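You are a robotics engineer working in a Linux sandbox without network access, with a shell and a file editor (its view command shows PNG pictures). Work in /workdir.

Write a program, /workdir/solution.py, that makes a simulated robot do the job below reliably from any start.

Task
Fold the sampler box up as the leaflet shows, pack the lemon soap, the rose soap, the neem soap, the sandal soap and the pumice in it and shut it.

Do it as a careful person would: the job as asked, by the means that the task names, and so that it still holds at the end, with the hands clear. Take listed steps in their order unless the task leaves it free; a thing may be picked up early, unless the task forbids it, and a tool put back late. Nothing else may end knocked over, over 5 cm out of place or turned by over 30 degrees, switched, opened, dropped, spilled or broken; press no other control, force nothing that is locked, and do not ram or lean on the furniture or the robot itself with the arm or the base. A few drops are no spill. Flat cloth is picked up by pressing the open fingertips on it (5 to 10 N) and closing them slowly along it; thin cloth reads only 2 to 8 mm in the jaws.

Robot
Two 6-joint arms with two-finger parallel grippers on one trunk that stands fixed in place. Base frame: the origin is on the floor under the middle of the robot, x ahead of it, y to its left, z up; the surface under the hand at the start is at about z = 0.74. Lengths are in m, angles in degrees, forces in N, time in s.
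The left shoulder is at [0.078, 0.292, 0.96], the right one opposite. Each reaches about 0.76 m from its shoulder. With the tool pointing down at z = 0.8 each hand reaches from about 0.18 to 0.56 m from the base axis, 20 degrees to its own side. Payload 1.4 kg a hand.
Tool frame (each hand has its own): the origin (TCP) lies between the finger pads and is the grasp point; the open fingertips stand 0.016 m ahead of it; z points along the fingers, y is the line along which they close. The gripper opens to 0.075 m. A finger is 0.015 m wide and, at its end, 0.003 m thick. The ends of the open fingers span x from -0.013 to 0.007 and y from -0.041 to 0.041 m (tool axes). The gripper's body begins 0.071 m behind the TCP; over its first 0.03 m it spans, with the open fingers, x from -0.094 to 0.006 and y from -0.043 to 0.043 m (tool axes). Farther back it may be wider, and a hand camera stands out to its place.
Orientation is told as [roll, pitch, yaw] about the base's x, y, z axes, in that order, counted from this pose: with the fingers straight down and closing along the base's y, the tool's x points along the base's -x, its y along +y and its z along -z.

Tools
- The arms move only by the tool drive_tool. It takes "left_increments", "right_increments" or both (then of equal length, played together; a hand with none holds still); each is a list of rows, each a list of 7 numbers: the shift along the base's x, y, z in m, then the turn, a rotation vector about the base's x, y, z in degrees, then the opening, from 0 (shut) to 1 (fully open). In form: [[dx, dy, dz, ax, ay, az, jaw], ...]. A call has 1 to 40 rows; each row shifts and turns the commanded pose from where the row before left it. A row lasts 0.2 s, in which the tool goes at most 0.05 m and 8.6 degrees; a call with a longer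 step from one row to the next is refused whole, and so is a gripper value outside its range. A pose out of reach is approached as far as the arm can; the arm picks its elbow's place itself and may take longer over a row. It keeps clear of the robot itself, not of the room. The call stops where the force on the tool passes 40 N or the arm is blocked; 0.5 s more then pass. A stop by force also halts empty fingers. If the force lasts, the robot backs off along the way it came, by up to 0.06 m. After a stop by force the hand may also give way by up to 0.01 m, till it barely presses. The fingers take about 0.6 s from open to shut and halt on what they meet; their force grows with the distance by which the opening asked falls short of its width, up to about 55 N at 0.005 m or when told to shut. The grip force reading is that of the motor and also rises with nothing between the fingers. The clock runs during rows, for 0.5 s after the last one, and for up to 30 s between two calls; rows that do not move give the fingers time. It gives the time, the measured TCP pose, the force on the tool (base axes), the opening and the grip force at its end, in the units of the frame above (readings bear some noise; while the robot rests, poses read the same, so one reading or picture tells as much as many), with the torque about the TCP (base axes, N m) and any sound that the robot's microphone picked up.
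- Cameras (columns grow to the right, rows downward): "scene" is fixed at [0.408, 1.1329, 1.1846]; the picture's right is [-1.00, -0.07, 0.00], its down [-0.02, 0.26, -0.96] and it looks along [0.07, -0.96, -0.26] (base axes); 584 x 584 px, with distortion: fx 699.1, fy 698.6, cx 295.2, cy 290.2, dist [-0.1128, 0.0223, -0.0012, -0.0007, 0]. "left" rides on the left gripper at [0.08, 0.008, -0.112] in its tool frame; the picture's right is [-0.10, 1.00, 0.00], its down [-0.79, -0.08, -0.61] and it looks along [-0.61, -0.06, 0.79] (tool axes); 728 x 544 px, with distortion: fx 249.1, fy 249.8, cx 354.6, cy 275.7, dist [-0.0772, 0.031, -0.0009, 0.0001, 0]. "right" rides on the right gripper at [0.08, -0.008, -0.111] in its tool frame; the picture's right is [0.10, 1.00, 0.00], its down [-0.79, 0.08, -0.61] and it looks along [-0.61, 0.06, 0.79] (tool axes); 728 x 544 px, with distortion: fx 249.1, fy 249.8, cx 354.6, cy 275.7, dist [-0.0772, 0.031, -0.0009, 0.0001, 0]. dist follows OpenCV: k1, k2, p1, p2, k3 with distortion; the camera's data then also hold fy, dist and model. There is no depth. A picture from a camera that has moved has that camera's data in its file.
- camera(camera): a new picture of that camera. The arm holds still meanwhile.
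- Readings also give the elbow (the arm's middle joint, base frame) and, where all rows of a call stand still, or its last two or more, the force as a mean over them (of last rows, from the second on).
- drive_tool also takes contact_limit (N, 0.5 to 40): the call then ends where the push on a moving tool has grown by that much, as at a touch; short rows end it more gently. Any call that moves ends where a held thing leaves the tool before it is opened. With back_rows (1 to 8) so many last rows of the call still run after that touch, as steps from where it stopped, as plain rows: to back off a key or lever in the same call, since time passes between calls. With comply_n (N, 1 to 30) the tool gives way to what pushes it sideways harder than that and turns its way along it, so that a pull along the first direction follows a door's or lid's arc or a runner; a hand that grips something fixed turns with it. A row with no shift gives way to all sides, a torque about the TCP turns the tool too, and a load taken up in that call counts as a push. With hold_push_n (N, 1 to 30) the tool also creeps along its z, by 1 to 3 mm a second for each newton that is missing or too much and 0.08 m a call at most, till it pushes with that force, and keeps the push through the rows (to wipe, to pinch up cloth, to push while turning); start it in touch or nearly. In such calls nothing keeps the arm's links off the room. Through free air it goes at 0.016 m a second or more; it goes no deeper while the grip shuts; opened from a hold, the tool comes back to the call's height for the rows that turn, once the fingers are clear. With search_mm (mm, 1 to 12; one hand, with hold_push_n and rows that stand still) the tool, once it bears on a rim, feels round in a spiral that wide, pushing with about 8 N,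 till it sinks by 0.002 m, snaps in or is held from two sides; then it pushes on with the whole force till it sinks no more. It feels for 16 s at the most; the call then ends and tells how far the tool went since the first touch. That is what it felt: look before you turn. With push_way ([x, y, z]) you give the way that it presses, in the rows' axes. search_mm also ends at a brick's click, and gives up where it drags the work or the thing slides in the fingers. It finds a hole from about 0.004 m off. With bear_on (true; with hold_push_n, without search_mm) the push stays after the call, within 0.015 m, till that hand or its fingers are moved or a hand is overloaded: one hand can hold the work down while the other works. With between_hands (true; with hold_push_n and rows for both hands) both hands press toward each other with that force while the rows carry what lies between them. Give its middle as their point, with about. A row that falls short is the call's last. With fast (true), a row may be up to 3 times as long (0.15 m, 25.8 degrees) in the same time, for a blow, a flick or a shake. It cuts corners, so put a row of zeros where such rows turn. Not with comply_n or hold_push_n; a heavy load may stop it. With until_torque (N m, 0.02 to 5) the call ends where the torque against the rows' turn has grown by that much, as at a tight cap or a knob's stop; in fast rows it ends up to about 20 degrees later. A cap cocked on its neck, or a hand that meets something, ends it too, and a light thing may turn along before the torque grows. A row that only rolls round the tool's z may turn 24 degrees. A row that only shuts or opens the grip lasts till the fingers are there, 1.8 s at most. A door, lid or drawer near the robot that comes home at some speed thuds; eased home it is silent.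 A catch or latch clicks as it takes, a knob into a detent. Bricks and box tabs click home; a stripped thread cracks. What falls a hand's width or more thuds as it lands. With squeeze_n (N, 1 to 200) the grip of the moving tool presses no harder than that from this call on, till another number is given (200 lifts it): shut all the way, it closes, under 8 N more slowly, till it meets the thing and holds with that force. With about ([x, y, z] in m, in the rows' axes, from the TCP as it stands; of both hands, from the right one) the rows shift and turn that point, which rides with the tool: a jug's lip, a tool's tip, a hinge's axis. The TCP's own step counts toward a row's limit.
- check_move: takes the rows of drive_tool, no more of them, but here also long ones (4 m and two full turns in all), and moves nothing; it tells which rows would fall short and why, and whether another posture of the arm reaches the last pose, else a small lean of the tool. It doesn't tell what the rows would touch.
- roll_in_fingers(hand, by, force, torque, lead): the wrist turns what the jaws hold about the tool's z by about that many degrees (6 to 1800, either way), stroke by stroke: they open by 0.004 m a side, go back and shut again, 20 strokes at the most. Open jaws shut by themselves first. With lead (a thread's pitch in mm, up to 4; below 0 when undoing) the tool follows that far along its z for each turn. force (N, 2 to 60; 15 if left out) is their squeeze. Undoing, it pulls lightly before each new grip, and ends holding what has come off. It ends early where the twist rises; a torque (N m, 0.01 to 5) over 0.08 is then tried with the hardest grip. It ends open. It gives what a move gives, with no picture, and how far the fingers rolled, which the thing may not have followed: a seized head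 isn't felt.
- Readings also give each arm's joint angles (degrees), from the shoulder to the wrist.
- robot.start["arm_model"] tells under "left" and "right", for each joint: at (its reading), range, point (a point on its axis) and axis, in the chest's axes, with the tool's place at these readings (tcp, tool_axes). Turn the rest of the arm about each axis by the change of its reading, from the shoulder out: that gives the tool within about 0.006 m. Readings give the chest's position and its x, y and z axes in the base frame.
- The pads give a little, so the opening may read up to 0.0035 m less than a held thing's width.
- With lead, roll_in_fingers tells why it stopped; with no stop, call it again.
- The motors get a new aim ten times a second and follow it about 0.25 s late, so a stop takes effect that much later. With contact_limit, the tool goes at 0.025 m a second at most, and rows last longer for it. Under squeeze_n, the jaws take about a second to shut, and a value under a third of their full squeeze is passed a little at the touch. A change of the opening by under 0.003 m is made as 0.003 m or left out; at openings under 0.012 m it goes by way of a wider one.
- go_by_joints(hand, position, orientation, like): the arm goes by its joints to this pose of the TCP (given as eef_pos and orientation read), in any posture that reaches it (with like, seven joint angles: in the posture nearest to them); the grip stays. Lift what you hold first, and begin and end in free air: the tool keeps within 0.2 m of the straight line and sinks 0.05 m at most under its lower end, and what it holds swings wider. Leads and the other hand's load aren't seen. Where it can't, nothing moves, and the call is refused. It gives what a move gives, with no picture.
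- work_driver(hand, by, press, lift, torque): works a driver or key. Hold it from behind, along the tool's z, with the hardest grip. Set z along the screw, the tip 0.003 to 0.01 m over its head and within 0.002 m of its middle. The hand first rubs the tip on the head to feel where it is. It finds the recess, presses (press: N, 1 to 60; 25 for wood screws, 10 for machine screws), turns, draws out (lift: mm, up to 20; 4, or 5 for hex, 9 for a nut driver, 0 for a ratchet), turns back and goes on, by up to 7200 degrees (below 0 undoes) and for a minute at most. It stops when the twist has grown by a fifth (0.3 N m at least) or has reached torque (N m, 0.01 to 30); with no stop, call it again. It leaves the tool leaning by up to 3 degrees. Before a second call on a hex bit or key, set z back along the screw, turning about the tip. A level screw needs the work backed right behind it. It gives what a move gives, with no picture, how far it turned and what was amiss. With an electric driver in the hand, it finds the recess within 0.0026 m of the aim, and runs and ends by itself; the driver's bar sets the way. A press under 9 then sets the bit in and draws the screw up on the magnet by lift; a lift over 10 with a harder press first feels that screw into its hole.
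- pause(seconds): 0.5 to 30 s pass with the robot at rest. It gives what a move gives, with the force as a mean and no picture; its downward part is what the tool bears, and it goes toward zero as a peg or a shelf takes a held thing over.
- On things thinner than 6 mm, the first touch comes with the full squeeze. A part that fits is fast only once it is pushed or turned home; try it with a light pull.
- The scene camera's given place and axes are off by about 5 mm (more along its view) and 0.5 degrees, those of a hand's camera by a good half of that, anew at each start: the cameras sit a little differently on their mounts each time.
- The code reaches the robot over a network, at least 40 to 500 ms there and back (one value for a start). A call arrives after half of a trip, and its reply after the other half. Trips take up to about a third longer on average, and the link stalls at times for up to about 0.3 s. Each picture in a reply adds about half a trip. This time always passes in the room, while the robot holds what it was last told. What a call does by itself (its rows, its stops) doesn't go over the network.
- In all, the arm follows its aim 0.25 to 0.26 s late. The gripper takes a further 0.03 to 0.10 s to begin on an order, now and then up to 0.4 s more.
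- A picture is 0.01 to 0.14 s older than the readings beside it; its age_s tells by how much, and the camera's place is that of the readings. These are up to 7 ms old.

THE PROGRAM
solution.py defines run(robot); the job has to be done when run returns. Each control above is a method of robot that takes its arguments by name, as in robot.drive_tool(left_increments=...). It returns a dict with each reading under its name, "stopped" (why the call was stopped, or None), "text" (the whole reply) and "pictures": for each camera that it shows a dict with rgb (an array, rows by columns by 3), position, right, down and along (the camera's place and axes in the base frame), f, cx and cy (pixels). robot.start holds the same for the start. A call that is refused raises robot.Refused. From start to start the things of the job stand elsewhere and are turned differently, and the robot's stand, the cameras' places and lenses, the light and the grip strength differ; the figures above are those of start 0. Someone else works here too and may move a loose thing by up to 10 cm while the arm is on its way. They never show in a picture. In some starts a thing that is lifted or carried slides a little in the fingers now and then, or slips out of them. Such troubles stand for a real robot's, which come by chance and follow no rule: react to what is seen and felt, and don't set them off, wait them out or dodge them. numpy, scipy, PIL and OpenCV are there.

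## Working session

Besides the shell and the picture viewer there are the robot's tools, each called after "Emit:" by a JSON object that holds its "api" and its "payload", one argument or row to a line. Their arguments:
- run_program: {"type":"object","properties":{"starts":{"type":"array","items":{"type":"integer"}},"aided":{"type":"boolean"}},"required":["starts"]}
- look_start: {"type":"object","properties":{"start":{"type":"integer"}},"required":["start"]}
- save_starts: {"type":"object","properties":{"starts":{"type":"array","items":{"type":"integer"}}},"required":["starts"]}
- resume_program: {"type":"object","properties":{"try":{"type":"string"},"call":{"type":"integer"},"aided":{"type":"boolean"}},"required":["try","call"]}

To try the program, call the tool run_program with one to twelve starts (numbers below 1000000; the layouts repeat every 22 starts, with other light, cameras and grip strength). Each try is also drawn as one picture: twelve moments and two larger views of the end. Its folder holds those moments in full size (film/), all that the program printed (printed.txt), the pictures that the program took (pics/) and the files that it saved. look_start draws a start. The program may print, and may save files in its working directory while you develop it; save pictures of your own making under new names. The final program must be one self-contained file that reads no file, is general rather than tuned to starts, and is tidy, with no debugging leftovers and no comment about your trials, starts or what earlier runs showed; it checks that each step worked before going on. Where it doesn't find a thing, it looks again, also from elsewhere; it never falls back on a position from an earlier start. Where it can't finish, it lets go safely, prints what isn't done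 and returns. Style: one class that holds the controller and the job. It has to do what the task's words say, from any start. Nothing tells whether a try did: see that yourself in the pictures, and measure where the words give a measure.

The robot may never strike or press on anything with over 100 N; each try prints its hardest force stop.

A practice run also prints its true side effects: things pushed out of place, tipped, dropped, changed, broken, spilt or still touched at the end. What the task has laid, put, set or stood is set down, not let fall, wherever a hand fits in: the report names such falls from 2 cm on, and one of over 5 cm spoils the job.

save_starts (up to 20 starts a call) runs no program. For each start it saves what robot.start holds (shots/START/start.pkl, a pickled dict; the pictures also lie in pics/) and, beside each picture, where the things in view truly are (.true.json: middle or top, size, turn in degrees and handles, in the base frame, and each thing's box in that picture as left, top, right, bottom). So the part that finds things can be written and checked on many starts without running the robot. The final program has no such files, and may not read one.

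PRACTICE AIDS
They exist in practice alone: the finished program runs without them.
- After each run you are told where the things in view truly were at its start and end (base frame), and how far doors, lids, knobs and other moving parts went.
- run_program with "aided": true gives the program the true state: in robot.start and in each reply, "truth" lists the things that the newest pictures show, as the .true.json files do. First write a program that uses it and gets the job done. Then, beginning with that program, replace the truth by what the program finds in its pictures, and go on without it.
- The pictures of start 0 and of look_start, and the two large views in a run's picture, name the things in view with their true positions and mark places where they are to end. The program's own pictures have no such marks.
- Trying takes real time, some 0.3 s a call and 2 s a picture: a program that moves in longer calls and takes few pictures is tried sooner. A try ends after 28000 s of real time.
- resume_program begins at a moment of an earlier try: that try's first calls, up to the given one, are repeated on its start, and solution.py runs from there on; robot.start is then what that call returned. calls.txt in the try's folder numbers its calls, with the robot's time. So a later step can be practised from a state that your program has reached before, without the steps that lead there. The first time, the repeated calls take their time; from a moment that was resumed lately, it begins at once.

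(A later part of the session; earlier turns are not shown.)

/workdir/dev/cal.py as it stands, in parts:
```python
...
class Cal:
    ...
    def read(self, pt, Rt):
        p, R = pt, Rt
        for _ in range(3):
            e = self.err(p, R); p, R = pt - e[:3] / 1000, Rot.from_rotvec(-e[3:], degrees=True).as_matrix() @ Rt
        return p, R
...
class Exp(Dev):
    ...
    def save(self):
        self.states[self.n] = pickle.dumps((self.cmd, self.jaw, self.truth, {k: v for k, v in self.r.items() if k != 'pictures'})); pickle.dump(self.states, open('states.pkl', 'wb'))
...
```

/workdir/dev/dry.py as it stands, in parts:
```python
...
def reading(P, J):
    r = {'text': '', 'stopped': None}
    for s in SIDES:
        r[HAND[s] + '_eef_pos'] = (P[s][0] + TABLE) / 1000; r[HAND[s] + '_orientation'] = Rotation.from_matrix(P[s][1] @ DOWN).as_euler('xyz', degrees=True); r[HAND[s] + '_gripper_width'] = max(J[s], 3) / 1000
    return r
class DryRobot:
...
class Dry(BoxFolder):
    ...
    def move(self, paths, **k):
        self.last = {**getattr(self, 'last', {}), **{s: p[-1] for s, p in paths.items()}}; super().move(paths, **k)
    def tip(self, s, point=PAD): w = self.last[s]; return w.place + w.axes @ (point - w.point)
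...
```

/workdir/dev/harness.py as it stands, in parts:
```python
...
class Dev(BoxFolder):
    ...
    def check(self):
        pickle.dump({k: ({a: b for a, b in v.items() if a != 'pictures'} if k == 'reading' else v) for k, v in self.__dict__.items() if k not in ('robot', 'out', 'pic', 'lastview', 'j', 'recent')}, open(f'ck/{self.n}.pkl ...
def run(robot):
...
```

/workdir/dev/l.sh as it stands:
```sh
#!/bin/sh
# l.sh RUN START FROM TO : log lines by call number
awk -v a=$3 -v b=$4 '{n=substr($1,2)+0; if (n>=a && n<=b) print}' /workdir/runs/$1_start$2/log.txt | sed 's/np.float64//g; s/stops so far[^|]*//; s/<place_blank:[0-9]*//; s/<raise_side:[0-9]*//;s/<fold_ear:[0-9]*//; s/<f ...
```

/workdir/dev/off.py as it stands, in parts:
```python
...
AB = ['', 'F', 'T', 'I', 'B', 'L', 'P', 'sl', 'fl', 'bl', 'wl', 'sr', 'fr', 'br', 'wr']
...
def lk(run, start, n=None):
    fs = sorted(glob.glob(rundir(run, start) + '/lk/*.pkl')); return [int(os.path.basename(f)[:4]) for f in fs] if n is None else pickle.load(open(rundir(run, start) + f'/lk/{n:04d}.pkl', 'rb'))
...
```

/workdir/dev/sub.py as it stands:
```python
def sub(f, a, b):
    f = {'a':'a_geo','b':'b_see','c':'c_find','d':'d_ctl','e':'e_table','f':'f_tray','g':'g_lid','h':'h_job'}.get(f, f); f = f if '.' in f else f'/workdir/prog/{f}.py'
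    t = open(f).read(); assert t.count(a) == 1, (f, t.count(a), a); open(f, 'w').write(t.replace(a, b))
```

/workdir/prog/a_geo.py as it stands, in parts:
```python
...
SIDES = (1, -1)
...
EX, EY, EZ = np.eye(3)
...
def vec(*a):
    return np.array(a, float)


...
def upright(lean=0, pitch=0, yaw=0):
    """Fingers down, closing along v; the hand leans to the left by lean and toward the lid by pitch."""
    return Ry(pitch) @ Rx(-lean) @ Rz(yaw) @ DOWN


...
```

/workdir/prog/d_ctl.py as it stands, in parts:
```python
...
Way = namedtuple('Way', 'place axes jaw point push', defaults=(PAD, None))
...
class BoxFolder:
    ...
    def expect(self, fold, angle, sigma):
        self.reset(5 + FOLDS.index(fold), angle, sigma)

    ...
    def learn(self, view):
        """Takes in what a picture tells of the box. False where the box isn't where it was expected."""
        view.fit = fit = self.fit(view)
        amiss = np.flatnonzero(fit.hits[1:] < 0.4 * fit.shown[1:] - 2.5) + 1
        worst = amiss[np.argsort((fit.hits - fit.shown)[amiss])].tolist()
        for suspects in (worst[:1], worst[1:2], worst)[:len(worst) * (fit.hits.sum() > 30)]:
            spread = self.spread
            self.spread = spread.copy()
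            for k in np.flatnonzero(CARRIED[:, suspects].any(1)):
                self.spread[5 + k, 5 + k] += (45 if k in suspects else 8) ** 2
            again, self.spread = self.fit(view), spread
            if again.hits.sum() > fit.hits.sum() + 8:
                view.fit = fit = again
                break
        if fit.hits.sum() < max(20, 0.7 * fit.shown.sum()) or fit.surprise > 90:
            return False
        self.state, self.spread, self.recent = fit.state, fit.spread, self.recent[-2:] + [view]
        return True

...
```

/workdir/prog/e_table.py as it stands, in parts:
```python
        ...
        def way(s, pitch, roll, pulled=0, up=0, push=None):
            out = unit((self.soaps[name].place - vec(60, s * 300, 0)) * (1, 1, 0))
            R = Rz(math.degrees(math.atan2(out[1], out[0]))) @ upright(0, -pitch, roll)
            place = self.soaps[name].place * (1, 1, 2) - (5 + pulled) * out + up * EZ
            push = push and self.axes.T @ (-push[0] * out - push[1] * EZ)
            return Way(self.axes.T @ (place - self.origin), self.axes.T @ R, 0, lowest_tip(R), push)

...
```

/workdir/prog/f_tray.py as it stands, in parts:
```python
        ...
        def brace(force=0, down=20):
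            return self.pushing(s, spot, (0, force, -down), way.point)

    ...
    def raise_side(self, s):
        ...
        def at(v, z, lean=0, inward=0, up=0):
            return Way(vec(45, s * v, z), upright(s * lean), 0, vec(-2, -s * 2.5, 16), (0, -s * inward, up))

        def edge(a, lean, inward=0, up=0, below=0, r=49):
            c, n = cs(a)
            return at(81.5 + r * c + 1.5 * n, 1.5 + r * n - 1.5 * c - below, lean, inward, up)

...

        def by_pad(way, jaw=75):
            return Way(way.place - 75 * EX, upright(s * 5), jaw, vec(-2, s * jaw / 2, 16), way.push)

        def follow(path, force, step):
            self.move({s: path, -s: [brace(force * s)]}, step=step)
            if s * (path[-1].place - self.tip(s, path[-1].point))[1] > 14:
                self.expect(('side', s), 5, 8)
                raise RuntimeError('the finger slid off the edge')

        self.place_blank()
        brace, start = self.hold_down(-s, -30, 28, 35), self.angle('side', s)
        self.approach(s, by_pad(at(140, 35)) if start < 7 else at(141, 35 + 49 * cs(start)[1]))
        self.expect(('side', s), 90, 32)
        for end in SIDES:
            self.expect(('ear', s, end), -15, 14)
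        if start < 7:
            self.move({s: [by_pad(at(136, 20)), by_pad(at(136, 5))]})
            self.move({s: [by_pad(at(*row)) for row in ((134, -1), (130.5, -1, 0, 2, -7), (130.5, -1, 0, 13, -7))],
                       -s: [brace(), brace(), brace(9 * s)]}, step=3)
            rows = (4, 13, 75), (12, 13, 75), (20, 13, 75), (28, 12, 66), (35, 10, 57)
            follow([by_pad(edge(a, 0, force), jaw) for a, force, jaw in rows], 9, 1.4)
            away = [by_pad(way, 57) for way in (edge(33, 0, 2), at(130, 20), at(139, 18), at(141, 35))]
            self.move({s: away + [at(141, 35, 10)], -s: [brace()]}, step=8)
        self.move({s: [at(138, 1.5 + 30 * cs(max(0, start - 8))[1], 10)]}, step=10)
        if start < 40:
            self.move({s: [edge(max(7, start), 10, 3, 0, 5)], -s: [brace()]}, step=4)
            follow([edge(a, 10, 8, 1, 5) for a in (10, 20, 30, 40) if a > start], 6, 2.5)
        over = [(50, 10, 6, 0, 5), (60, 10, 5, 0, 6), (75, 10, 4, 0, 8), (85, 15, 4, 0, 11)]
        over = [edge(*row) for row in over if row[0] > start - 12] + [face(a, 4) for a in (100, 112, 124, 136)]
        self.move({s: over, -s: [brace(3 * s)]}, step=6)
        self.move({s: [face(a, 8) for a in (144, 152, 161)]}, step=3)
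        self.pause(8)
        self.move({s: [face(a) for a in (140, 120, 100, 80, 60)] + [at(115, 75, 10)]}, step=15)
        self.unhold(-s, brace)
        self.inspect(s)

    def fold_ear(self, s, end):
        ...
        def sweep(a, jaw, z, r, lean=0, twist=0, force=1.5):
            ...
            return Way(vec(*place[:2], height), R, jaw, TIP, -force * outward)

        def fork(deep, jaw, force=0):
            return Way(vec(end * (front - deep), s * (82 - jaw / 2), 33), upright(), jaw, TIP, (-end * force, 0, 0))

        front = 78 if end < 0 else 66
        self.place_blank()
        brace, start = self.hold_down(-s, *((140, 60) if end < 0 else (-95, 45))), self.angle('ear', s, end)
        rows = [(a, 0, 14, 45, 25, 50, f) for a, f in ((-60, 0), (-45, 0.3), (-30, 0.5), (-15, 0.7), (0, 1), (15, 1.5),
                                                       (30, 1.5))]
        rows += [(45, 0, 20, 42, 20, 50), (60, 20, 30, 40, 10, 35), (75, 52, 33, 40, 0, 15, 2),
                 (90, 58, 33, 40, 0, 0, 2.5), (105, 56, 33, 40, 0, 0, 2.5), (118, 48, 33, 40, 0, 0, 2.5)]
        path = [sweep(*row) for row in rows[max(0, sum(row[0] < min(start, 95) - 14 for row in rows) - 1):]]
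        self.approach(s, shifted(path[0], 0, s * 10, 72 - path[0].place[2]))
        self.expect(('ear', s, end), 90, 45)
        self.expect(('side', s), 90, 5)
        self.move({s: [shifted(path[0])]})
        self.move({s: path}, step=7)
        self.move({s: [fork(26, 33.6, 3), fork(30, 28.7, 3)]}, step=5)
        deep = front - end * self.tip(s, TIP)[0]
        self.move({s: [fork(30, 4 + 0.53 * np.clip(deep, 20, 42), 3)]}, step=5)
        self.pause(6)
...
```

```bash
cd /workdir; cut -c1-170 runs/084_start7/log.txt; ls runs/084_start7/pics | head -20
```

```text
#211 t468 slow:7<approach:2 l@140,54,86 w0.0 F-3,0,0 [356,-80,2] sl84 fl93 bl93 br89 
#212 t468 approach:4<hold_down:4 LOOK left ok 254/258 s3 0.1s [356,-80,2 e+6,+6,+0.7] sl84 fl93 bl93 sr92~ fr-32~ br89
#213 t471 slow:7<hold_down:5 l@140,53,8 w0.0 F-1,-0,0 [356,-80,2] sl84 bl93 sr92 br89 
#214 t473 slow:7<hold_down:11 l@137,55,2 w0.0 F-0,2,20 [356,-80,2] sl84 fl93 bl93 br89 
#215 t478 slow:7<approach:2 r@-78,-133,72 w0.0 F-0,-0,2 [356,-80,2] sl84 bl93 sr92 fr-32 br89 
#216 t478 approach:4<fold_ear:23 LOOK right ok 262/273 s1 0.1s [356,-80,2 e+6,+6,+0.8] sl84 fl93~ bl93 sr92 fr-32 br89
#217 t480 slow:7<fold_ear:26 r@-78,-123,16 w0.0 F-1,0,0 [356,-80,2] bl93 sr92 fr-32 
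#218 t481 slow:4<fold_ear:27 r@-78,-123,16 w0.0 F-1,0,1 [356,-80,2] bl93 sr92 fr-32 
#218 t481    want [ -80. -123.   17.] got [ -79. -122.   17.] F [-1.  0.  1.] sr 92.1 fr -31.6
#219 t482 slow:4<fold_ear:27 r@-88,-117,15 w0.0 F1,-0,-0 [356,-80,2] bl93 sr92 fr-32 
#219 t482    want [ -90. -117.   17.] got [ -90. -116.   16.] F [ 1. -0. -0.] sr 92.0 fr -31.6
#220 t483 slow:4<fold_ear:27 r@-97,-108,16 w0.0 F1,-0,-1 [356,-80,2] bl93 sr92 fr-25 
#220 t483    want [ -98. -108.   17.] got [ -98. -107.   17.] F [ 1. -0. -1.] sr 92.0 fr -24.6
#221 t484 slow:4<fold_ear:27 r@-101,-97,16 w0.0 F1,-0,1 [356,-80,2] bl93 sr92 fr-10 
#221 t484    want [-103.  -98.   17.] got [-103.  -96.   17.] F [ 1. -0.  1.] sr 92.0 fr -9.7
#222 t485 slow:4<fold_ear:27 r@-103,-86,16 w0.0 F1,-0,-1 [356,-80,2] bl93 sr92 fr5 
#222 t485    want [-105.  -87.   17.] got [-104.  -85.   17.] F [ 1. -0. -1.] sr 92.0 fr 5.0
#223 t486 slow:4<fold_ear:27 r@-101,-74,17 w0.0 F-1,-1,1 [356,-80,2] bl93 sr92 fr20 
#223 t486    want [-104.  -75.   17.] got [-102.  -72.   18.] F [-1. -1.  1.] sr 92.0 fr 20.4
#224 t488 slow:4<fold_ear:27 r@-97,-63,17 w0.0 F1,-1,-1 [356,-80,2] bl93 sr92 fr35 
#224 t488    want [-100.  -64.   17.] got [-98. -61.  17.] F [ 1. -1. -1.] sr 92.0 fr 34.8
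#227 t490 slow:4<fold_ear:27 r@-91,-51,22 w0.0 F-0,-1,-1 [356,-80,2] bl93 sr92 fr49 
#227 t490    want [-95. -52.  22.] got [-93. -50.  22.] F [-0. -1. -1.] sr 92.0 fr 49.0
#230 t492 slow:4<fold_ear:27 r@-113,-50,27 w19.7 F-3,-4,1 [352,-67,-3 t4] B2 bl93 sr92 fr35 
#230 t492    want [-111.  -44.   29.] got [-115.  -49.   27.] F [-3. -4.  1.] sr 92.1 fr 35.0
#233 t494 slow:4<fold_ear:27 r@-107,-71,35 w51.4 F-4,-2,2 [352,-64,-4 t5] B5 bl93 sr92 fr76 
#233 t494    want [-101.  -68.   33.] got [-109.  -71.   35.] F [-4. -2.  2.] sr 92.1 fr 75.8
#234 t496 slow:4<fold_ear:27 r@-99,-82,36 w59.0 F-5,-2,1 [352,-64,-4 t5] B4 bl93 sr92 fr77 
#234 t496    want [-84. -73.  33.] got [-101.  -82.   36.] F [-5. -2.  1.] sr 92.1 fr 77.3
#235 t498 slow:4<fold_ear:27 r@-97,-82,38 w55.8 F-8,-3,3 [352,-65,-4 t5] B5 bl93 sr92 fr78 
#235 t498    want [-73. -71.  33.] got [-99. -82.  38.] F [-8. -3.  3.] sr 92.1 fr 78.0
#236 t499 slow:4<fold_ear:27 r@-93,-83,39 w47.6 F-9,-2,4 [354,-67,-3 t5] B5 bl93 sr92 fr80 
#236 t499    want [-65. -70.  33.] got [-95. -83.  39.] F [-9. -2.  4.] sr 92.1 fr 79.8
252_left.json
252_left.png
254_left.json
254_left.png
259_right.json
259_right.png
268_right.json
268_right.png
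269_scene.json
269_scene.png
271_right.json
271_right.png
272_scene.json
272_scene.png
274_right.json
274_right.png
275_scene.json
275_scene.png
```

```bash
cd /workdir && python3 -c "
from PIL import Image
ims=[Image.open(f'runs/084_start7/pics/{n}.png').convert('RGB') for n in ('271_right','274_right')]
sc=[Image.open(f'runs/084_start7/pics/{n}.png').convert('RGB').crop((200,200,450,400)).resize((728,582)) for n in ('272_scene','275_scene')]
W=Image.new('RGB',(1456,1126))
for i in range(2): W.paste(ims[i],(728*i,0)); W.paste(sc[i],(728*i,544))
W.save('v/a.png')"
```

```text
(no output)
```

View /workdir/v/a.png

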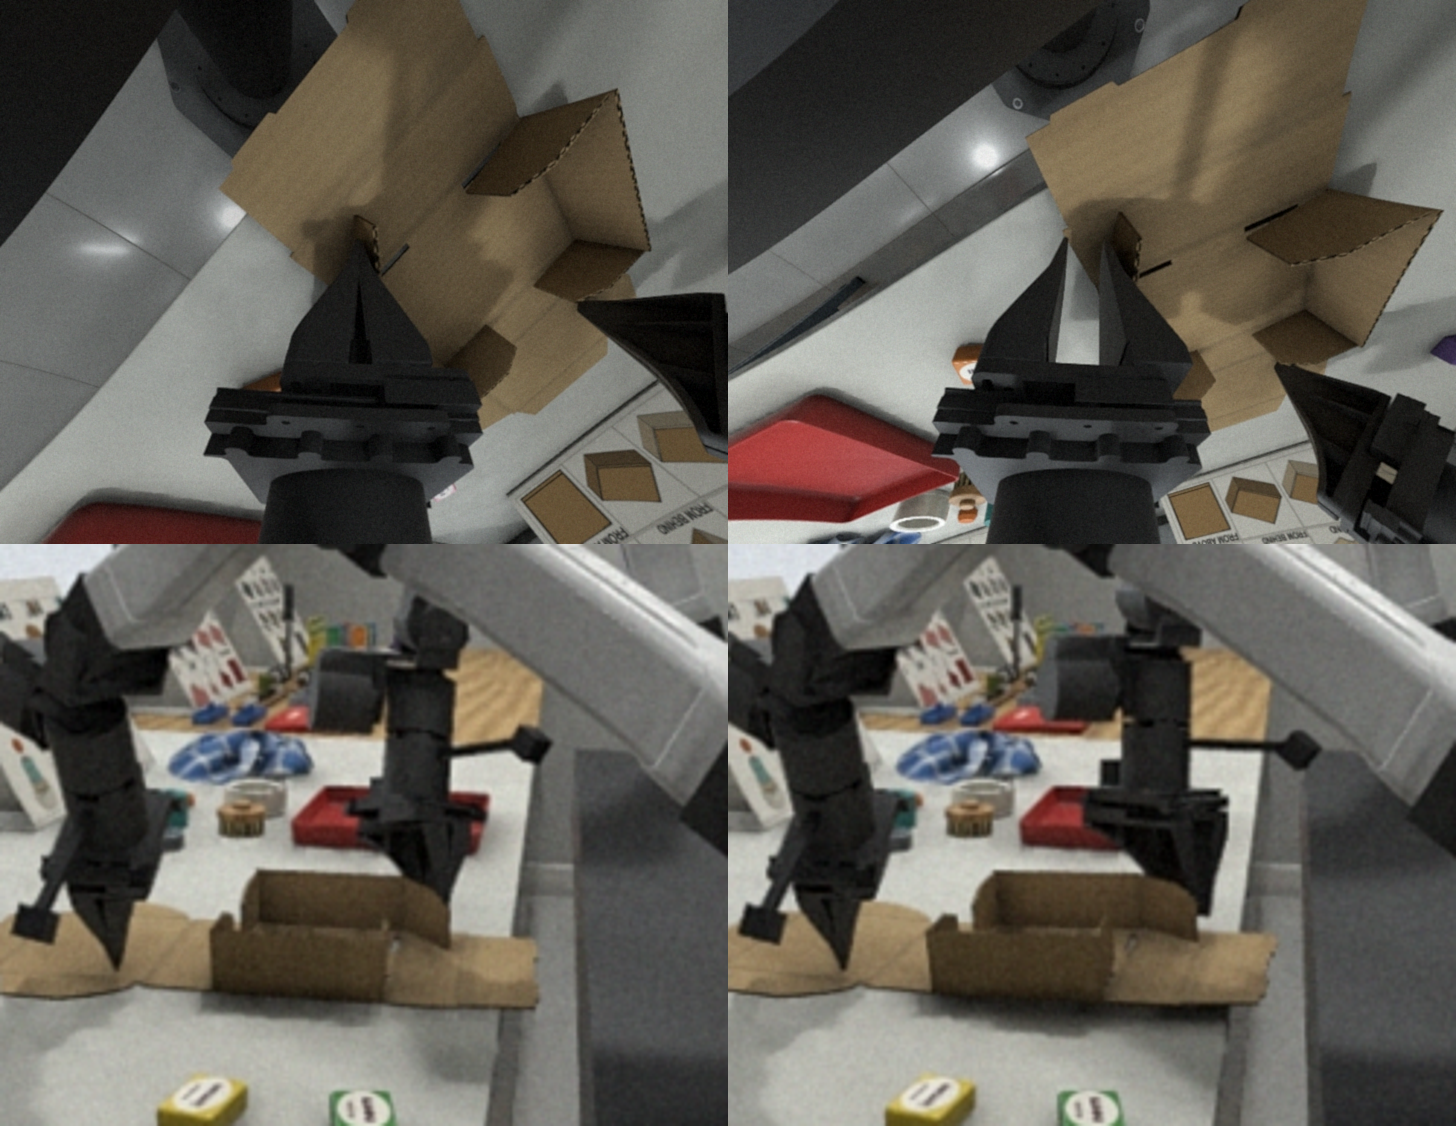

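```bash
cd /workdir; W=150 dev/l.sh 083 7 127 156; grep MAP runs/083_start*/log.txt; echo; W=150 dev/l.sh 083 10 62 72
```

```text
#127 inspect:5 LOOK left ok 263/264 s2 0.1s [360,-68,-3 e+5,+6,+1.2] sl91 fl-30 bl-30 sr92 fr-32 br-31~
#127 ===== fold a left ear in [360,-68,-3 e+5,+6,+1.2] sl91 fl-30 bl-30 sr92 fr-32 br-31~
#128 park:4<hold_down:3 l@-88,284,135 w74.8 F1,-0,1 [360,-68,-3] sl91 fl-30 bl-30 sr92 fr-32 br-31 
#129 approach:2<hold_down:4 r@-95,-40,86 w0.0 F1,0,-0 [360,-68,-3] sl91 fl-30 sr92 fr-32 br-31 
#130 approach:4<hold_down:4 LOOK right ok 211/224 s3 0.2s [360,-68,-3 e+5,+6,+1.2] sl91 fl-30 bl-30~ sr92 fr-32 br-31
#131 hold_down:5 r@-94,-39,8 w0.0 F1,-0,1 [360,-68,-3] sl91 fl-30 sr92 fr-32 br-31 
#132 hold_down:11 r@-96,-41,5 w0.0 F-2,-6,26 [360,-68,-3] sl91 fl-30 sr92 fr-32 br-31 
#133 approach:2 l@57,118,72 w0.0 F-2,1,1 [360,-68,-3] sl91 fl-30 bl-30 sr92 fr-32 
#134 approach:4 LOOK left ok 198/203 s2 0.1s [360,-68,-3 e+5,+5,+0.9] sl91 fl-30 bl-30 sr92 fr-32 br-31~
#135 fold_ear:26 l@58,109,14 w0.0 F0,0,0 [360,-68,-3] sl91 bl-30 sr92 fr-32 
#136 fold_ear:27 l@44,72,31 w47.7 F-2,3,-2 [360,-68,-3] sl83 fl-30 bl125 sr92 fr-32 
#137 fold_ear:28 l@34,70,32 w27.2 F3,-1,-2 [360,-68,-3] sl93 fl-30 bl148 sr92 fr-32 
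#138 fold_ear:30 l@32,72,33 w20.5 F4,-1,0 [361,-68,-3] sl93 fl-30 bl157 sr92 fr-32 
#139 fold_ear:31 [361,-68,-3] sl93 fl-30 bl157 sr92 fr-32 
#140 fold_ear:32 l@50,59,32 w49.7 F-3,2,0 [361,-68,-3] sl92 fl-30 bl116 sr92 fr-32 
#141 fold_ear:33 l@54,56,75 w49.7 F0,1,-1 [361,-68,-3] sl92 fl-30 bl93 sr92 fr-32 
#142 unhold:2 r@-95,-39,6 w0.0 F-0,-3,10 [361,-68,-3] sl92 fl-30 bl93 sr92 fr-32 
#143 unhold:3 r@-88,-83,90 w0.0 F-0,1,-1 [361,-68,-3] sl92 fl-30 bl93 sr92 fr-32 
#144 park:4<inspect:3 r@-61,-284,136 w74.8 F1,0,0 [361,-68,-3] sl92 fl-30 bl93 sr92 br-31 
#145 inspect:4 l@0,29,108 w74.7 F2,-1,-0 [361,-68,-3] sl92 fl-30 bl93 sr92 fr-32 br-31 
#146 inspect:5 LOOK left ok 256/258 s1 0.2s [361,-68,-3 e+3,+4,+0.6] sl92 fl-30 bl93(90?) sr92 fr-32 br-31
#147 park:4<inspect:3 l@-91,282,134 w74.7 F0,-0,1 [361,-68,-3] sl92 fl-30 bl93 sr92 fr-32 br-31 
#148 inspect:4 r@0,-30,111 w74.8 F-0,-0,-0 [361,-68,-3] sl92 fl-30 bl93 sr92 fr-32 br-31 
#149 inspect:5 LOOK right ok 264/274 s13 0.3s [361,-68,-3 e+5,+5,+0.6] sl92 fl-30 bl93 sr92 fr-32 br-31
#150 park:4<inspect:3 r@-60,-285,136 w74.8 F0,-0,-1 [361,-68,-3] sl92 fl-30 bl93 sr92 fr-32 br-31 
#151 inspect:4 l@-49,29,110 w74.7 F-1,1,-1 [361,-68,-3] sl92 fl-30 bl93 sr92 fr-32 
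#152 inspect:5 LOOK left ok 262/272 s4 0.1s [361,-68,-3 e+5,+5,+0.7] sl92 fl-30 bl93 sr92 fr-32 br-31~
#153 park:4<inspect:3 l@-90,283,134 w74.7 F1,-0,-1 [361,-68,-3] sl92 fl-30 bl93 sr92 fr-32 br-31 
#154 inspect:4 r@-50,-29,109 w74.8 F-1,1,1 [361,-68,-3] sl92 fl-30 bl93 sr92 fr-32 br-31 
#155 inspect:5 LOOK right ok 184/244 s2 0.2s [361,-68,-3 e+5,+5,+0.7] sl92 fl-30 bl93 sr92 fr-32 br-31
#155 ===== fold a left ear in [361,-68,-3 e+5,+5,+0.7] sl92 fl-30 bl93 sr92 fr-32 br-31
#156 approach:2<hold_down:4 r@141,-55,86 w0.0 F-1,-1,-0 [361,-68,-3] sl92 bl93 sr92 br-31 
runs/083_start10/log.txt:#27 t33 MAP near 208 left 354 y 25.0 [358, 398, 378] [] 5
runs/083_start12/log.txt:#27 t40 MAP near 261 left 304 y -45.0 [np.float64(367.94786930960925), 398, 378] [] 5
runs/083_start21/log.txt:#27 t37 MAP near 316 left 197 y -35.0 [385, np.float64(418.04284459054406), np.float64(392.04284459054406)] ['lemon soap', 'neem soap', 'pumice'] 5
runs/083_start7/log.txt:#27 t36 MAP near 216 left 259 y -65.0 [358, 398, 378] [] 5

#62 raise_side:37 l@44,130,3 w0.0 F1,1,-0 r@-34,-29,3 w0.0 F-2,-2,22 [368,17,-5] sl7 
#63 follow:1 l@44,119,27 w0.0 F0,7,-0 r@-35,-26,4 w0.0 F-1,-7,19 [368,16,-5] sl37 
#64 raise_side:41 l@42,61,29 w0.0 F-2,3,3 r@-34,-27,3 w0.0 F0,-3,19 [368,16,-5] sl127 
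#65 raise_side:42 l@41,53,20 w0.0 F1,5,15 [368,16,-5] sl144 fl-21 bl-20 
#66 raise_side:43 [368,16,-5] sl148 fl-34 bl-34 
#67 raise_side:44 l@43,120,74 w0.0 F-1,0,-1 [368,16,-5] sl88 fl-16 bl-16 
#68 unhold:2 r@-33,-25,6 w0.0 F-1,-1,1 [368,17,-5] sl88 fl-16 bl-16 
#69 unhold:3 r@-32,-78,83 w0.0 F0,0,-1 [368,17,-5] sl88 fl-16 bl-16 
#70 park:4<inspect:3 r@-68,-290,130 w74.4 F-0,-0,0 [368,17,-5] sl88 fl-16 bl-16 
#71 inspect:4 l@-2,31,109 w74.7 F0,0,0 [368,17,-5] sl88 fl-16 bl-16 
#72 inspect:5 LOOK left ok 302/315 s1 0.3s [368,17,-5 e-3,+2,+0.2] sl88 fl-16 bl-16
#72 ===== fold the right side up [368,17,-5 e-3,+2,+0.2] sl88 fl-16 bl-16
```

```bash
cd /workdir && cat dev/off.py && cat prog/b_see.py | sed -n 1,233p
```

```text
"""offline helpers for the real program"""
import pickle, glob, json, time, os, sys, copy
exec(''.join(open(f).read() for f in sorted(glob.glob('/workdir/prog/[a-y]_*.py'))))
np.set_printoptions(precision=1, suppress=True, linewidth=220)
TN = {'front wall': 'front', 'wall top': 'top', 'inner wall': 'inner', 'back wall': 'back', 'lid': 'lid', 'lid flap': 'flap'}
for _s in SIDES: TN.update({f'{HAND[_s]} side': ('side', _s), f'{HAND[_s]} front ear': ('ear', _s, -1), f'{HAND[_s]} back ear': ('ear', _s, 1), f'{HAND[_s]} lid wing': ('wing', _s)})
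AB = ['', 'F', 'T', 'I', 'B', 'L', 'P', 'sl', 'fl', 'bl', 'wl', 'sr', 'fr', 'br', 'wr']
def rundir(n, start='*'): return sorted(glob.glob('/workdir/runs/*'))[-1] if n == 'last' else glob.glob(f'/workdir/runs/{int(n):03d}_start{start}')[0]
def png_for(d, meta):
    for f in glob.glob(d + '/pics/*.json'):
        j = json.load(open(f))
        if np.allclose(j.get('position', 9), meta['position'], atol=2e-4) and abs(j.get('age_s', 0) - meta.get('age_s', 0)) < 1e-6: return f[:-5] + '.png'
class Fake:
    def __init__(s, read): s.start = read
    def camera(s, camera): return {'pictures': {camera: s.pic}, 'text': ''}
def overlay(B, view, rgb, k=2, state=None):
    a = B.aimed(view); im = cv2.resize(np.ascontiguousarray(rgb[..., ::-1]), None, fx=k, fy=k, interpolation=cv2.INTER_CUBIC)
    m = cv2.resize(np.isfinite(view.screen).astype(np.uint8), None, fx=k, fy=k); cv2.drawContours(im, cv2.findContours(m, cv2.RETR_LIST, 1)[0], -1, (120, 60, 0), 1)
    e = seen_edges(a, B.state if state is None else state, np.ones(len(EDGES.panel), bool))
    for p, o in zip(e.pixel, e.outline): cv2.circle(im, tuple(np.round(((p + 0.5) * k - 0.5) * 16).astype(int)), 20, (0, 0, 255) if o else (0, 255, 0), -1, cv2.LINE_AA, 4)
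    return im
def sheet(ims, c=2, f='/workdir/v/a.png'):
    h, w = max(i.shape[0] for i in ims), max(i.shape[1] for i in ims); ims = [np.pad(i, ((0, h - i.shape[0]), (0, w - i.shape[1]), (0, 0))) for i in ims]
    while len(ims) % c: ims.append(ims[0] * 0)
    cv2.imwrite(f, np.vstack([np.hstack(ims[i:i + c]) for i in range(0, len(ims), c)]))
import types; sys.modules['sol'] = types.ModuleType('sol'); sys.modules['sol'].Goal = Goal; sys.modules['sol'].Way = Way
def lk(run, start, n=None):
    fs = sorted(glob.glob(rundir(run, start) + '/lk/*.pkl')); return [int(os.path.basename(f)[:4]) for f in fs] if n is None else pickle.load(open(rundir(run, start) + f'/lk/{n:04d}.pkl', 'rb'))
def revive(d, final=None):
    """a BoxFolder as it was before a logged picture, the view and the rgb"""
    rgb = cv2.imdecode(d['png'], 1)[..., ::-1]; F = Fake({**d['read'], 'text': ''}); F.pic = {**d['pic'], 'rgb': rgb}; B = BoxFolder(F); B.__dict__.update(pickle.loads(d['snap']))
    if final: B.__dict__.update({k: copy.deepcopy(final[k]) for k in ('state', 'spread', 'visited', 'mounts')})
    return B, B.picture(d['s']), rgb
def ck(run, start, n=None):
    fs = sorted(glob.glob(rundir(run, start) + '/ck/*.pkl'), key=lambda f: int(os.path.basename(f)[:-4])); return pickle.load(open(fs[-1] if n is None else rundir(run, start) + f'/ck/{n}.pkl', 'rb'))
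# ---------------------------------------------------------------- pictures

def make_view(picture):
    """A picture with its camera, white-balanced, and maps of card colour and of thin dark lines."""
    rgb = cv2.GaussianBlur(np.asarray(picture['rgb'], np.float32), (0, 0), 0.6)
    some = rgb[::4, ::4].reshape(-1, 3)
    some = some[(some.mean(1) > 35) & (some.max(1) < 245)]
    some /= some.mean(1, keepdims=True)
    tint = some[:, 0] - some[:, 2]
    rgb /= np.median(some[np.abs(tint - np.sort(tint)[len(tint) // 4]) < 0.12], 0)
    red, green, blue = cv2.split(rgb)
    total = red + green + blue + 20
    warm, leafy = (red - blue) / total, (green - (red + blue) / 2) / total
    card = np.clip(warm / 0.125, 0, 1) * np.clip((0.33 - warm) / 0.05, 0, 1)
    card *= np.clip((0.06 - np.abs(leafy - 0.008)) / 0.025, 0, 1)
    light = np.log(total)
    dark = cv2.morphologyEx(light, cv2.MORPH_BLACKHAT, np.ones((9, 9))) * (cv2.blur(card, (7, 7)) > 0.6)
    return SimpleNamespace(
        eye=np.array(picture['position']) * 1000 - TABLE,
        axes=np.array([picture['right'], picture['down'], picture['along']], float).T,
        focal=vec(picture['f'], picture.get('fy', picture['f'])), centre=vec(picture['cx'], picture['cy']),
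        lens=np.array(picture.get('dist', np.zeros(5)), float), grey=total / 3, warm=warm, leafy=leafy,
        card=card, dark=dark, screen=np.full(total.shape, np.inf, np.float32))


def moved(view, shift, pivot):
    """The view with its camera shifted and turned about a pivot."""
    R = turn(shift[3:])
    return SimpleNamespace(**{**vars(view), 'eye': pivot + shift[:3] + R @ (view.eye - pivot), 'axes': R @ view.axes})


def project(view, points):
    seen = (points - view.eye) @ view.axes
    x, y = (seen[:, :2] / np.maximum(seen[:, 2:], 5)).T
    k1, k2, p1, p2, k3 = view.lens
    r2 = np.minimum(x * x + y * y, 6)
    radial = 1 + r2 * (k1 + r2 * (k2 + r2 * k3))
    bent = np.c_[x * radial + 2 * p1 * x * y + p2 * (r2 + 2 * x * x), y * radial + 2 * p2 * x * y + p1 * (r2 + 2 * y * y)]
    return np.clip(bent * view.focal + view.centre, -9999, 9999), seen[:, 2]


def rays(view, pixels):
    flat = ((np.array(pixels, float) - view.centre) / view.focal).reshape(-1, 1, 2)
    flat = cv2.undistortPointsIter(flat, np.eye(3), view.lens, None, None, (3, 30, 1e-9))[:, 0]
    return np.c_[flat, np.ones(len(flat))] @ view.axes.T


def on_plane(view, pixels, z):
    d = rays(view, pixels)
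    return view.eye + d * ((z - view.eye[2]) / np.minimum(d[:, 2:], -1e-3))


def sample(image, pixels, outside=0.0):
    pixels = np.asarray(pixels, np.float32)
    flat = pixels.reshape(len(pixels), -1, 2)
    return cv2.remap(image, flat, None, cv2.INTER_LINEAR, borderValue=outside).reshape(pixels.shape[:-1])


def screen_off(view, solids, margin):
    """Notes from what depth on the solids hide the picture."""
    for solid in solids:
        pixels, depth = project(view, solid)
        if depth.max() > 20:
            near = max(depth.min(), 20)
            patch = np.zeros(view.screen.shape, np.uint8)
            hull = cv2.convexHull(pixels.astype(np.int32))
            cv2.fillConvexPoly(patch, hull, 1)
            cv2.polylines(patch, [hull], True, 1, int(2 * min(margin * view.focal[0] / max(depth.mean(), 20), 30)) + 3)
            np.minimum(view.screen, near, out=view.screen, where=patch > 0)


def in_sight(view, pixels, depth):
    height, width = view.screen.shape
    x, y = np.moveaxis(np.round(pixels).astype(int), -1, 0)
    inside = (x > 3) & (y > 3) & (x < width - 4) & (y < height - 4) & (depth > 30)
    return inside & (view.screen[np.clip(y, 0, height - 1), np.clip(x, 0, width - 1)] > depth + 3)


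def seen_edges(view, state, picked):
    """Those of the picked edge samples that show: on the box's outline, or as a cut edge in front of more card."""
    frames = panel_frames(state)
    index = np.flatnonzero(picked)
    R = frames[0][EDGES.panel[index]]
    point, along, out = [np.einsum('nij,nj->ni', R, a[index]) for a in (EDGES.point, EDGES.along, EDGES.out)]
    point += frames[1][EDGES.panel[index]]
    ray = unit(point - view.eye)
    across = unit(np.cross(ray, along))
    across *= np.sign((across * out).sum(1, keepdims=True) + 1e-9)
    pixel, depth = project(view, point)
    tangent, step = project(view, point + along)[0] - pixel, project(view, point + across)[0] - pixel
    normal = unit(step - unit(tangent) * (step * unit(tangent)).sum(1, keepdims=True))
    scale = np.maximum((step * normal).sum(1), 1e-3)
    rim = 1.5 * np.where(EDGES.cut[index], np.abs((across * R[:, :, 2]).sum(1)), 1)
    probes = [point + across * (rim + off / scale)[:, None] for off in (1.2, 4)] + [point + 0.3 * out]
    near, far, own = first_hit(frames, view.eye, np.vstack(probes)).reshape(3, -1)
    outline = np.isinf(near) & np.isinf(far)
    facing = EDGES.cut[index] & ((out * ray).sum(1) * scale < -0.5) & (own > 1 - 2 / np.maximum(depth, 5))
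    pixel += normal * (rim * scale * outline)[:, None]
    keep = (outline | facing) & in_sight(view, pixel, depth)
    found = dict(index=index, point=point, across=across, pixel=pixel, tangent=tangent, normal=normal, scale=scale,
                 outline=outline, worth=np.minimum(1, np.linalg.norm(tangent, axis=1) * 1.5))
    return SimpleNamespace(frames=frames, **{name: a[keep] for name, a in found.items()})


def edge_response(view, edges, reach):
    """How much the picture looks like each edge, pixel by pixel across it."""
    offsets = np.arange(-reach - 2, reach + 3)
    line = edges.pixel[:, None] + offsets[:, None] * edges.normal[:, None]
    card = np.mean([sample(view.card, line + k * edges.tangent[:, None], np.nan) for k in (-1, 1)], 0)
    dark = np.mean([sample(view.dark, line + k * edges.tangent[:, None]) for k in (-4, -2, 0, 2, 4)], 0)
    step = np.nan_to_num(card[:, :-4] + card[:, 1:-3] - card[:, 3:-1] - card[:, 4:]) / 1.6
    ridge = (dark[:, 1:-3] + 2 * dark[:, 2:-2] + dark[:, 3:-1]) / 4
    return np.where(edges.outline[:, None], step, np.tanh(ridge / 0.4))


def edge_score(view, state, picked):
    edges = seen_edges(view, state, picked)
    if not len(edges.index):
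        return 0.0
    return edges.worth @ (np.clip(edge_response(view, edges, 1).max(1), 0, 0.8) - 0.33)


def edge_gradients(edges, state, pivot):
    """How each edge moves across the picture with the box's pose, its folds and the camera's pose."""
    axes, origins = edges.frames
    moment = np.cross(edges.point, edges.across)

    def turning(about, through):
        return np.radians(moment @ about.T + edges.across @ np.cross(through, about).T)

    creases = origins + np.einsum('nij,nj->ni', axes, [p.crease for p in PANELS])
    hinges = np.einsum('nij,nj->ni', axes, [p.axis for p in PANELS])
    folds = turning(hinges, creases) * CARRIED[EDGES.panel[edges.index]]
    return np.c_[edges.across, turning(Rz(state[5]).T, state[:3]), folds[:, 1:],
                 -edges.across, -turning(np.eye(3), pivot)]


def settle(view, pivot, guess, prior, spread, picked, ranges):
    """Fits box and camera to the picked edges. Gives the fit, its information and how many edges matched."""
    stiffness = np.linalg.inv(spread)
    information, hits, shown = stiffness, np.zeros(len(PANELS)), np.zeros(len(PANELS))
    for reach in ranges:
        aimed = moved(view, guess[20:], pivot)
        edges = seen_edges(aimed, guess, picked)
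        if len(edges.index) < 5:
            break
        response = edge_response(aimed, edges, reach + 1)
        offsets, rows = np.arange(-reach, reach + 1), np.arange(len(response))
        best = (response[:, 1:-1] * np.exp(-0.3 * (offsets / reach) ** 2)).argmax(1)
        before, peak, after = [response[rows, best + k] for k in range(3)]
        shift = offsets[best] + np.clip((after - before) / np.maximum(4 * peak - 2 * before - 2 * after, 1e-3), -1, 1)
        found = (peak > 0.35) & in_sight(aimed, edges.pixel + shift[:, None] * edges.normal,
                                         project(aimed, edges.point)[1])
        J = edge_gradients(edges, guess, pivot)
        noise = np.hypot(np.where(edges.outline, 0.5, 1.0) / edges.scale, 0.3)
        weight = found * edges.worth / (noise ** 2 * np.maximum(1, EDGES.length[edges.index] / 15))
        change = np.zeros(26)
        for loose in (1, 0.6, 0.35, 0.25):
            miss = shift - J @ change * edges.scale
            trust = weight / (1 + (miss / max(1.2, reach * loose)) ** 2) ** 2
            information = stiffness + J.T @ (J * trust[:, None])
            change = np.linalg.solve(information, J.T @ (trust * shift / edges.scale) + stiffness @ (prior - guess))
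        guess = guess + change
        owner = EDGES.panel[edges.index]
        hits = np.bincount(owner, edges.worth * (found & (np.abs(miss) < 1.5)), len(PANELS))
        shown = np.bincount(owner, edges.worth * (edges.outline | found), len(PANELS))
    return guess, information, hits, shown


def track(view, pivot, prior, spread, earlier):
    """Finds the box near where it is expected; earlier views help with the folds. prior: box state, camera shift."""
    sigma = np.r_[0, np.sqrt(np.diag(spread))[6:20]]
    doubtful = sigma > 4.01
    known = ~CARRIED[:, doubtful].any(1)[EDGES.panel]
    edges = seen_edges(moved(view, prior[20:], pivot), prior, known)
    reach = 4
    if len(edges.index):
        J = edge_gradients(edges, prior, pivot) * edges.scale[:, None]
        reach = int(np.clip(2.5 * np.sqrt(np.median(((J @ spread) * J).sum(1))) + 3, 5, 36))
    ranges = [r for r in (36, 26, 18, 12, 8, 5) if r < reach]
    guess = settle(view, pivot, prior, prior, spread, known, [reach] + ranges + [3])[0]
    aimed = moved(view, guess[20:], pivot)
    for k in np.flatnonzero(doubtful):
        if doubtful[:k][CARRIED[k, :k]].any():
            continue
        doubtful[k] = False
        picked = (CARRIED[:, k] & ~CARRIED[:, doubtful].any(1))[EDGES.panel]
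        angles = prior[5 + k] + np.arange(-3 * sigma[k], 3 * sigma[k], 2.0)
        angles = angles[(angles > -60) & (angles < 175)]
        scores = np.array([sum(edge_score(one, np.r_[guess[:5 + k], a, guess[6 + k:]], picked)
                               for one in [aimed] + earlier) for a in angles])
        scores -= 0.25 * ((angles - prior[5 + k]) / sigma[k]) ** 2
        best = angles[scores.argmax()]
        if scores.max() > 1.5 + 1.25 * scores[np.abs(angles - best) > 13].max(initial=0):
            guess[5 + k] = best
        else:
            doubtful[k] = True
    return settle(view, pivot, guess, prior, spread, ~CARRIED[:, doubtful].any(1)[EDGES.panel], (4, 3, 2))


def table_grid(step):
    xs, ys = np.arange(0, 900, step), np.arange(-600, 600, step)
    return np.stack(np.broadcast_arrays(xs[:, None], ys, 0), 2).astype(float)


def from_above(view, image, grid):
    """A map of the picture laid on the table, and where it can be seen."""
    pixels, depth = project(view, grid.reshape(-1, 3))
    pixels, depth = pixels.reshape(*grid.shape[:2], 2), depth.reshape(grid.shape[:2])
    return sample(image, pixels), in_sight(view, pixels, depth)


def search_box(view, state, headings, step=4):
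    """Looks for the box's outline all over the table. Gives the state that fits best, and how well."""
    grid = table_grid(step)
    card, seen = from_above(view, view.card, grid)
    card = np.pad((2 * card - 1) * seen, 50).astype(np.float32)
    best = (0, state)
    for heading in headings:
        turned = np.r_[state[:2], 0, 0, 0, heading, state[6:20]]
        shape = np.zeros((160, 160), np.uint8)
        for solid in box_solids(turned):
            drop = np.minimum(view.eye[2] / np.maximum(view.eye[2] - solid[:, 2:], 1), 4)
            shadow = view.eye[:2] + (solid - view.eye)[:, :2] * drop - state[:2]
            cv2.fillConvexPoly(shape, cv2.convexHull(np.round(shadow[:, ::-1] / step + 80).astype(np.int32)), 1)
        pattern = 2 * shape.astype(np.float32) - cv2.dilate(shape, np.ones((15, 15)))
        pattern *= 1 - 0.7 * cv2.erode(shape, np.ones((13, 13)))
        _, score, _, (j, i) = cv2.minMaxLoc(cv2.matchTemplate(card, pattern, cv2.TM_CCORR) / np.abs(pattern).sum())
        if score > best[0]:
            best = (score, np.r_[grid[0, 0, :2] + vec(i + 30, j + 30) * step, turned[2:]])
    return best[1], best[0]
```

```bash
cd /workdir && cat > /tmp/t2.py <<'EOF'
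exec(open('/workdir/dev/off.py').read())
for st in (7, 10, 12, 21):
    for n in lk(83, st):
        d = lk(83, st, n)
        if 'inspect' in d['where']:
            S = pickle.loads(d['snap']); sg = np.sqrt(np.diag(S['spread'])[6:20])
            print(st, n, ' '.join(f'{AB[k+1]}{S["state"][6+k]:.0f}±{sg[k]:.0f}' for k in range(14) if sg[k] > 4.01), end=' | ')
    print('\n')
EOF
python3 /tmp/t2.py
```

```text
7 51 sl5±8 fl-15±14 bl-15±14 | 7 54 fl-15±14 bl-15±14 | 7 77 sl90±32 fl-15±14 bl-15±14 | 7 91 sr5±8 fr-15±14 br-15±14 | 7 94 F-0±45 T1±8 I1±8 | 7 97 F-0±45 T1±8 I1±8 | 7 100 T1±8 I1±8 | 7 118 T1±8 I1±8 sr90±32 fr-15±14 br-15±14 | 7 121 T1±8 I1±8 | 7 124 T1±8 I1±8 | 7 127 T1±8 I1±8 | 7 146 T1±8 I1±8 sl90±5 bl90±45 | 7 149 T1±8 I1±8 bl90±45 | 7 152 T1±8 I1±8 | 7 155 T1±8 I1±8 | 7 173 T1±8 I1±8 sl90±5 fl90±45 | 7 176 T1±8 I1±8 fl90±45 | 7 179 T1±8 I1±8 | 7 182 T1±8 I1±8 | 7 201 T1±8 I1±8 sr90±5 br90±45 | 7 204 T1±8 I1±8 br90±45 | 7 207 T1±8 I1±8 | 7 210 T1±8 I1±8 | 7 228 T1±8 I1±8 sr90±5 fr90±45 | 7 231 T1±8 I1±8 | 7 234 T1±8 I1±8 | 7 237 T1±8 I1±8 | 7 247 F24±12 T1±8 I1±8 | 7 250 T1±8 I1±8 | 7 253 T1±8 I1±8 fr180±8 | 7 256 T1±8 I1±8 fr180±8 | 7 269 F24±12 T1±8 I1±8 fr180±8 | 7 272 T1±8 I1±8 fr180±8 | 7 275 T1±8 I1±8 fr180±8 | 7 278 T1±8 I1±8 fr180±8 | 

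10 51 sl5±8 fl-15±14 bl-15±14 | 10 54 sl5±8 fl-15±14 bl-15±14 | 10 72 sl90±32 fl-15±14 bl-15±14 | 10 86 sr5±8 fr-15±14 br-15±14 | 10 89 fr-15±14 | 10 108 sr90±32 fr-15±14 br-15±14 | 10 126 sl90±5 bl90±45 | 10 145 sl90±5 fl90±45 | 10 172 sr90±5 br90±45 | 10 175 br90±45 | 10 193 sr90±5 fr90±45 | 10 196 fr90±45 | 10 208 F24±12 | 10 232  | 

12 51 sl5±8 fl-15±14 bl-15±14 | 12 54 fl-15±14 | 12 73 sl90±32 fl-15±14 bl-15±14 | 12 87 sr5±8 fr-15±14 br-15±14 | 12 90 F-0±45 T1±8 I1±8 | 12 93 F-0±45 T1±8 I1±8 | 12 96 T1±8 I1±8 | 12 114 T1±8 I1±8 sr90±32 fr-15±14 br-15±14 | 12 117 T1±8 I1±8 | 12 120 T1±8 I1±8 | 12 123 T1±8 I1±8 | 12 136 T1±8 I1±8 | 12 139 T1±8 I1±8 | 12 142 T1±8 I1±8 | 12 145 T1±8 I1±8 | 12 164 T1±8 I1±8 sl90±5 bl90±45 | 12 167 T1±8 I1±8 bl90±45 | 12 170 T1±8 I1±8 | 12 173 T1±8 I1±8 | 12 191 T1±8 I1±8 sl90±5 fl90±45 | 12 194 T1±8 I1±8 | 12 197 T1±8 I1±8 | 12 200 T1±8 I1±8 | 12 219 T1±8 I1±8 sr90±5 br90±45 | 12 222 T1±8 I1±8 br90±45 | 12 225 T1±8 I1±8 | 12 228 T1±8 I1±8 | 12 246 T1±8 I1±8 sr90±5 fr90±45 | 12 249 T1±8 I1±8 | 12 252 T1±8 I1±8 | 12 255 T1±8 I1±8 | 12 268 F24±12 T1±8 I1±8 | 12 271 T1±8 I1±8 | 12 274 T1±8 I1±8 | 12 277 T1±8 I1±8 | 12 289 F24±12 T1±8 I1±8 | 12 292 T1±8 I1±8 | 12 295 T1±8 I1±8 | 12 298 T1±8 I1±8 | 

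21 95 sl5±8 fl-15±14 bl-15±14 | 21 98 fl-15±14 | 21 117 sl90±32 fl-15±14 bl-15±14 | 21 131 sr5±8 fr-15±14 br-15±14 | 21 134 sr5±8 fr-15±14 br-15±14 | 21 152 sr90±32 fr-15±14 br-15±14 | 21 170 sl90±5 bl90±45 | 21 189 sl90±5 fl90±45 | 21 192 fl90±45 | 21 217 sl90±5 fl90±45 | 21 220 fl90±45 | 21 239 sr90±5 br90±45 | 21 258 sr90±5 fr90±45 | 21 270 F24±12 | 21 294  | 
```

```bash
cd /workdir && cat dev/sub.py && cat > /tmp/e.py <<'EOF'
exec(open('dev/sub.py').read())
sub('f', '''        def by_pad(way, jaw=75):
            return Way(way.place - 75 * EX, upright(s * 5), jaw, vec(-2, s * jaw / 2, 16), way.push)

        def follow(path, force, step):
            self.move({s: path, -s: [brace(force * s)]}, step=step)
            if s * (path[-1].place - self.tip(s, path[-1].point))[1] > 14:
                self.expect(('side', s), 5, 8)
                raise RuntimeError('the finger slid off the edge')

''', '''        def by_pad(way):
            return Way(way.place - 75 * EX, upright(s * 4), 75, vec(-2, s * 37.5, 16), way.push)

''')
sub('f', '''            rows = (4, 13, 75), (12, 13, 75), (20, 13, 75), (28, 12, 66), (35, 10, 57)
            follow([by_pad(edge(a, 0, force), jaw) for a, force, jaw in rows], 9, 1.4)
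            away = [by_pad(way, 57) for way in (edge(33, 0, 2), at(130, 20), at(139, 18), at(141, 35))]
''', '''            self.move({s: [by_pad(edge(a, 0, 13)) for a in (4, 12, 20, 26, 32)]}, step=1.3)
            away = [by_pad(way) for way in (edge(30, 0, 2), at(130, 20), at(139, 18), at(141, 35))]
''')
sub('f', '''            follow([edge(a, 10, 8, 1, 5) for a in (10, 20, 30, 40) if a > start], 6, 2.5)
''', '''            path = [edge(a, 10, 8, 1, 5) for a in (10, 20, 30, 40) if a > start]
            self.move({s: path, -s: [brace(6 * s)]}, step=2.5)
            if s * (path[-1].place - self.tip(s, path[-1].point))[1] > 14:
                self.expect(('side', s), 5, 8)
                raise RuntimeError('the finger slid off the edge')
''')
sub('f', '''        rows = [(a, 0, 14, 45, 25, 50, f) for a, f in ((-60, 0), (-45, 0.3), (-30, 0.5), (-15, 0.7), (0, 1), (15, 1.5),
                                                       (30, 1.5))]
        rows += [(45, 0, 20, 42, 20, 50), (60, 20, 30, 40, 10, 35), (75, 52, 33, 40, 0, 15, 2),
                 (90, 58, 33, 40, 0, 0, 2.5), (105, 56, 33, 40, 0, 0, 2.5), (118, 48, 33, 40, 0, 0, 2.5)]
        path = [sweep(*row) for row in rows[max(0, sum(row[0] < min(start, 95) - 14 for row in rows) - 1):]]
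''', '''        path = [sweep(a, 0, 14, 45, 25, 50, np.clip(1 + a / 50, 0, 1.5)) for a in range(-60, 61, 15)]
        path = (path + [sweep(a, 0, 14, 45, 25, 50, 0) for a in (45, 25, 0)]) * (start < 25)
        path += [sweep(a, min(58, 132 - 0.7 * a), 33, 40, 0, 0, min(2.5, a / 30))
                 for a in range(0, 121, 15) if a > min(start, 95) - 30]
''')
sub('d', '''(45 if k in suspects else 8) ** 2''', '''(45 if k in suspects else 3) ** 2''')
sub('b', '''(angles < 175)''', '''(angles < 130)''')
sub('h', '''        for s in SIDES:
            for end in SIDES:
                yield''', '''        for end in SIDES:
            for s in SIDES:
                yield''')
sub('f', 'np.clip(1 + a / 50, 0, 1.5)) for a in range(-60, 61, 15)]\n        path = (path + [sweep(a, 0, 14, 45, 25, 50, 0) for a in (45, 25, 0)]) * (start < 25)', 'np.clip(1 + a / 50, 0, 1.5)) for a in range(-60, 61, 15)]\n        path = path + [sweep(a, 0, 14, 45, 25, 50, 0) for a in (45, 25, 0)] if start < 25 else []')
EOF
python3 /tmp/e.py && sed -i "s/if k not in ('robot', 'out', 'pic', 'lastview', 'j', 'recent')/if k not in ('robot', 'out', 'pic', 'lastview', 'j', 'recent') and not callable(v)/" dev/harness.py && python3 dev/dry.py 358,-65,0,tray 385,-35,0,tray 358,45,0,tray
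```

```text
def sub(f, a, b):
    f = {'a':'a_geo','b':'b_see','c':'c_find','d':'d_ctl','e':'e_table','f':'f_tray','g':'g_lid','h':'h_job'}.get(f, f); f = f if '.' in f else f'/workdir/prog/{f}.py'
    t = open(f).read(); assert t.count(a) == 1, (f, t.count(a), a); open(f, 'w').write(t.replace(a, b))
['358', '-65', '0', 'tray'] robot 275 s, cpu 2 s
  raise_side         arms 20@25:f/f
  fold_ear           arms 40@32:J5/cam
['385', '-35', '0', 'tray'] robot 276 s, cpu 2 s
  raise_side         arms 20@25:f/f
  fold_ear           arms 43@32:J5/cam
['358', '45', '0', 'tray'] robot 276 s, cpu 2 s
  raise_side         arms 20@25:f/f
  fold_ear           arms 42@32:cam/J5
```

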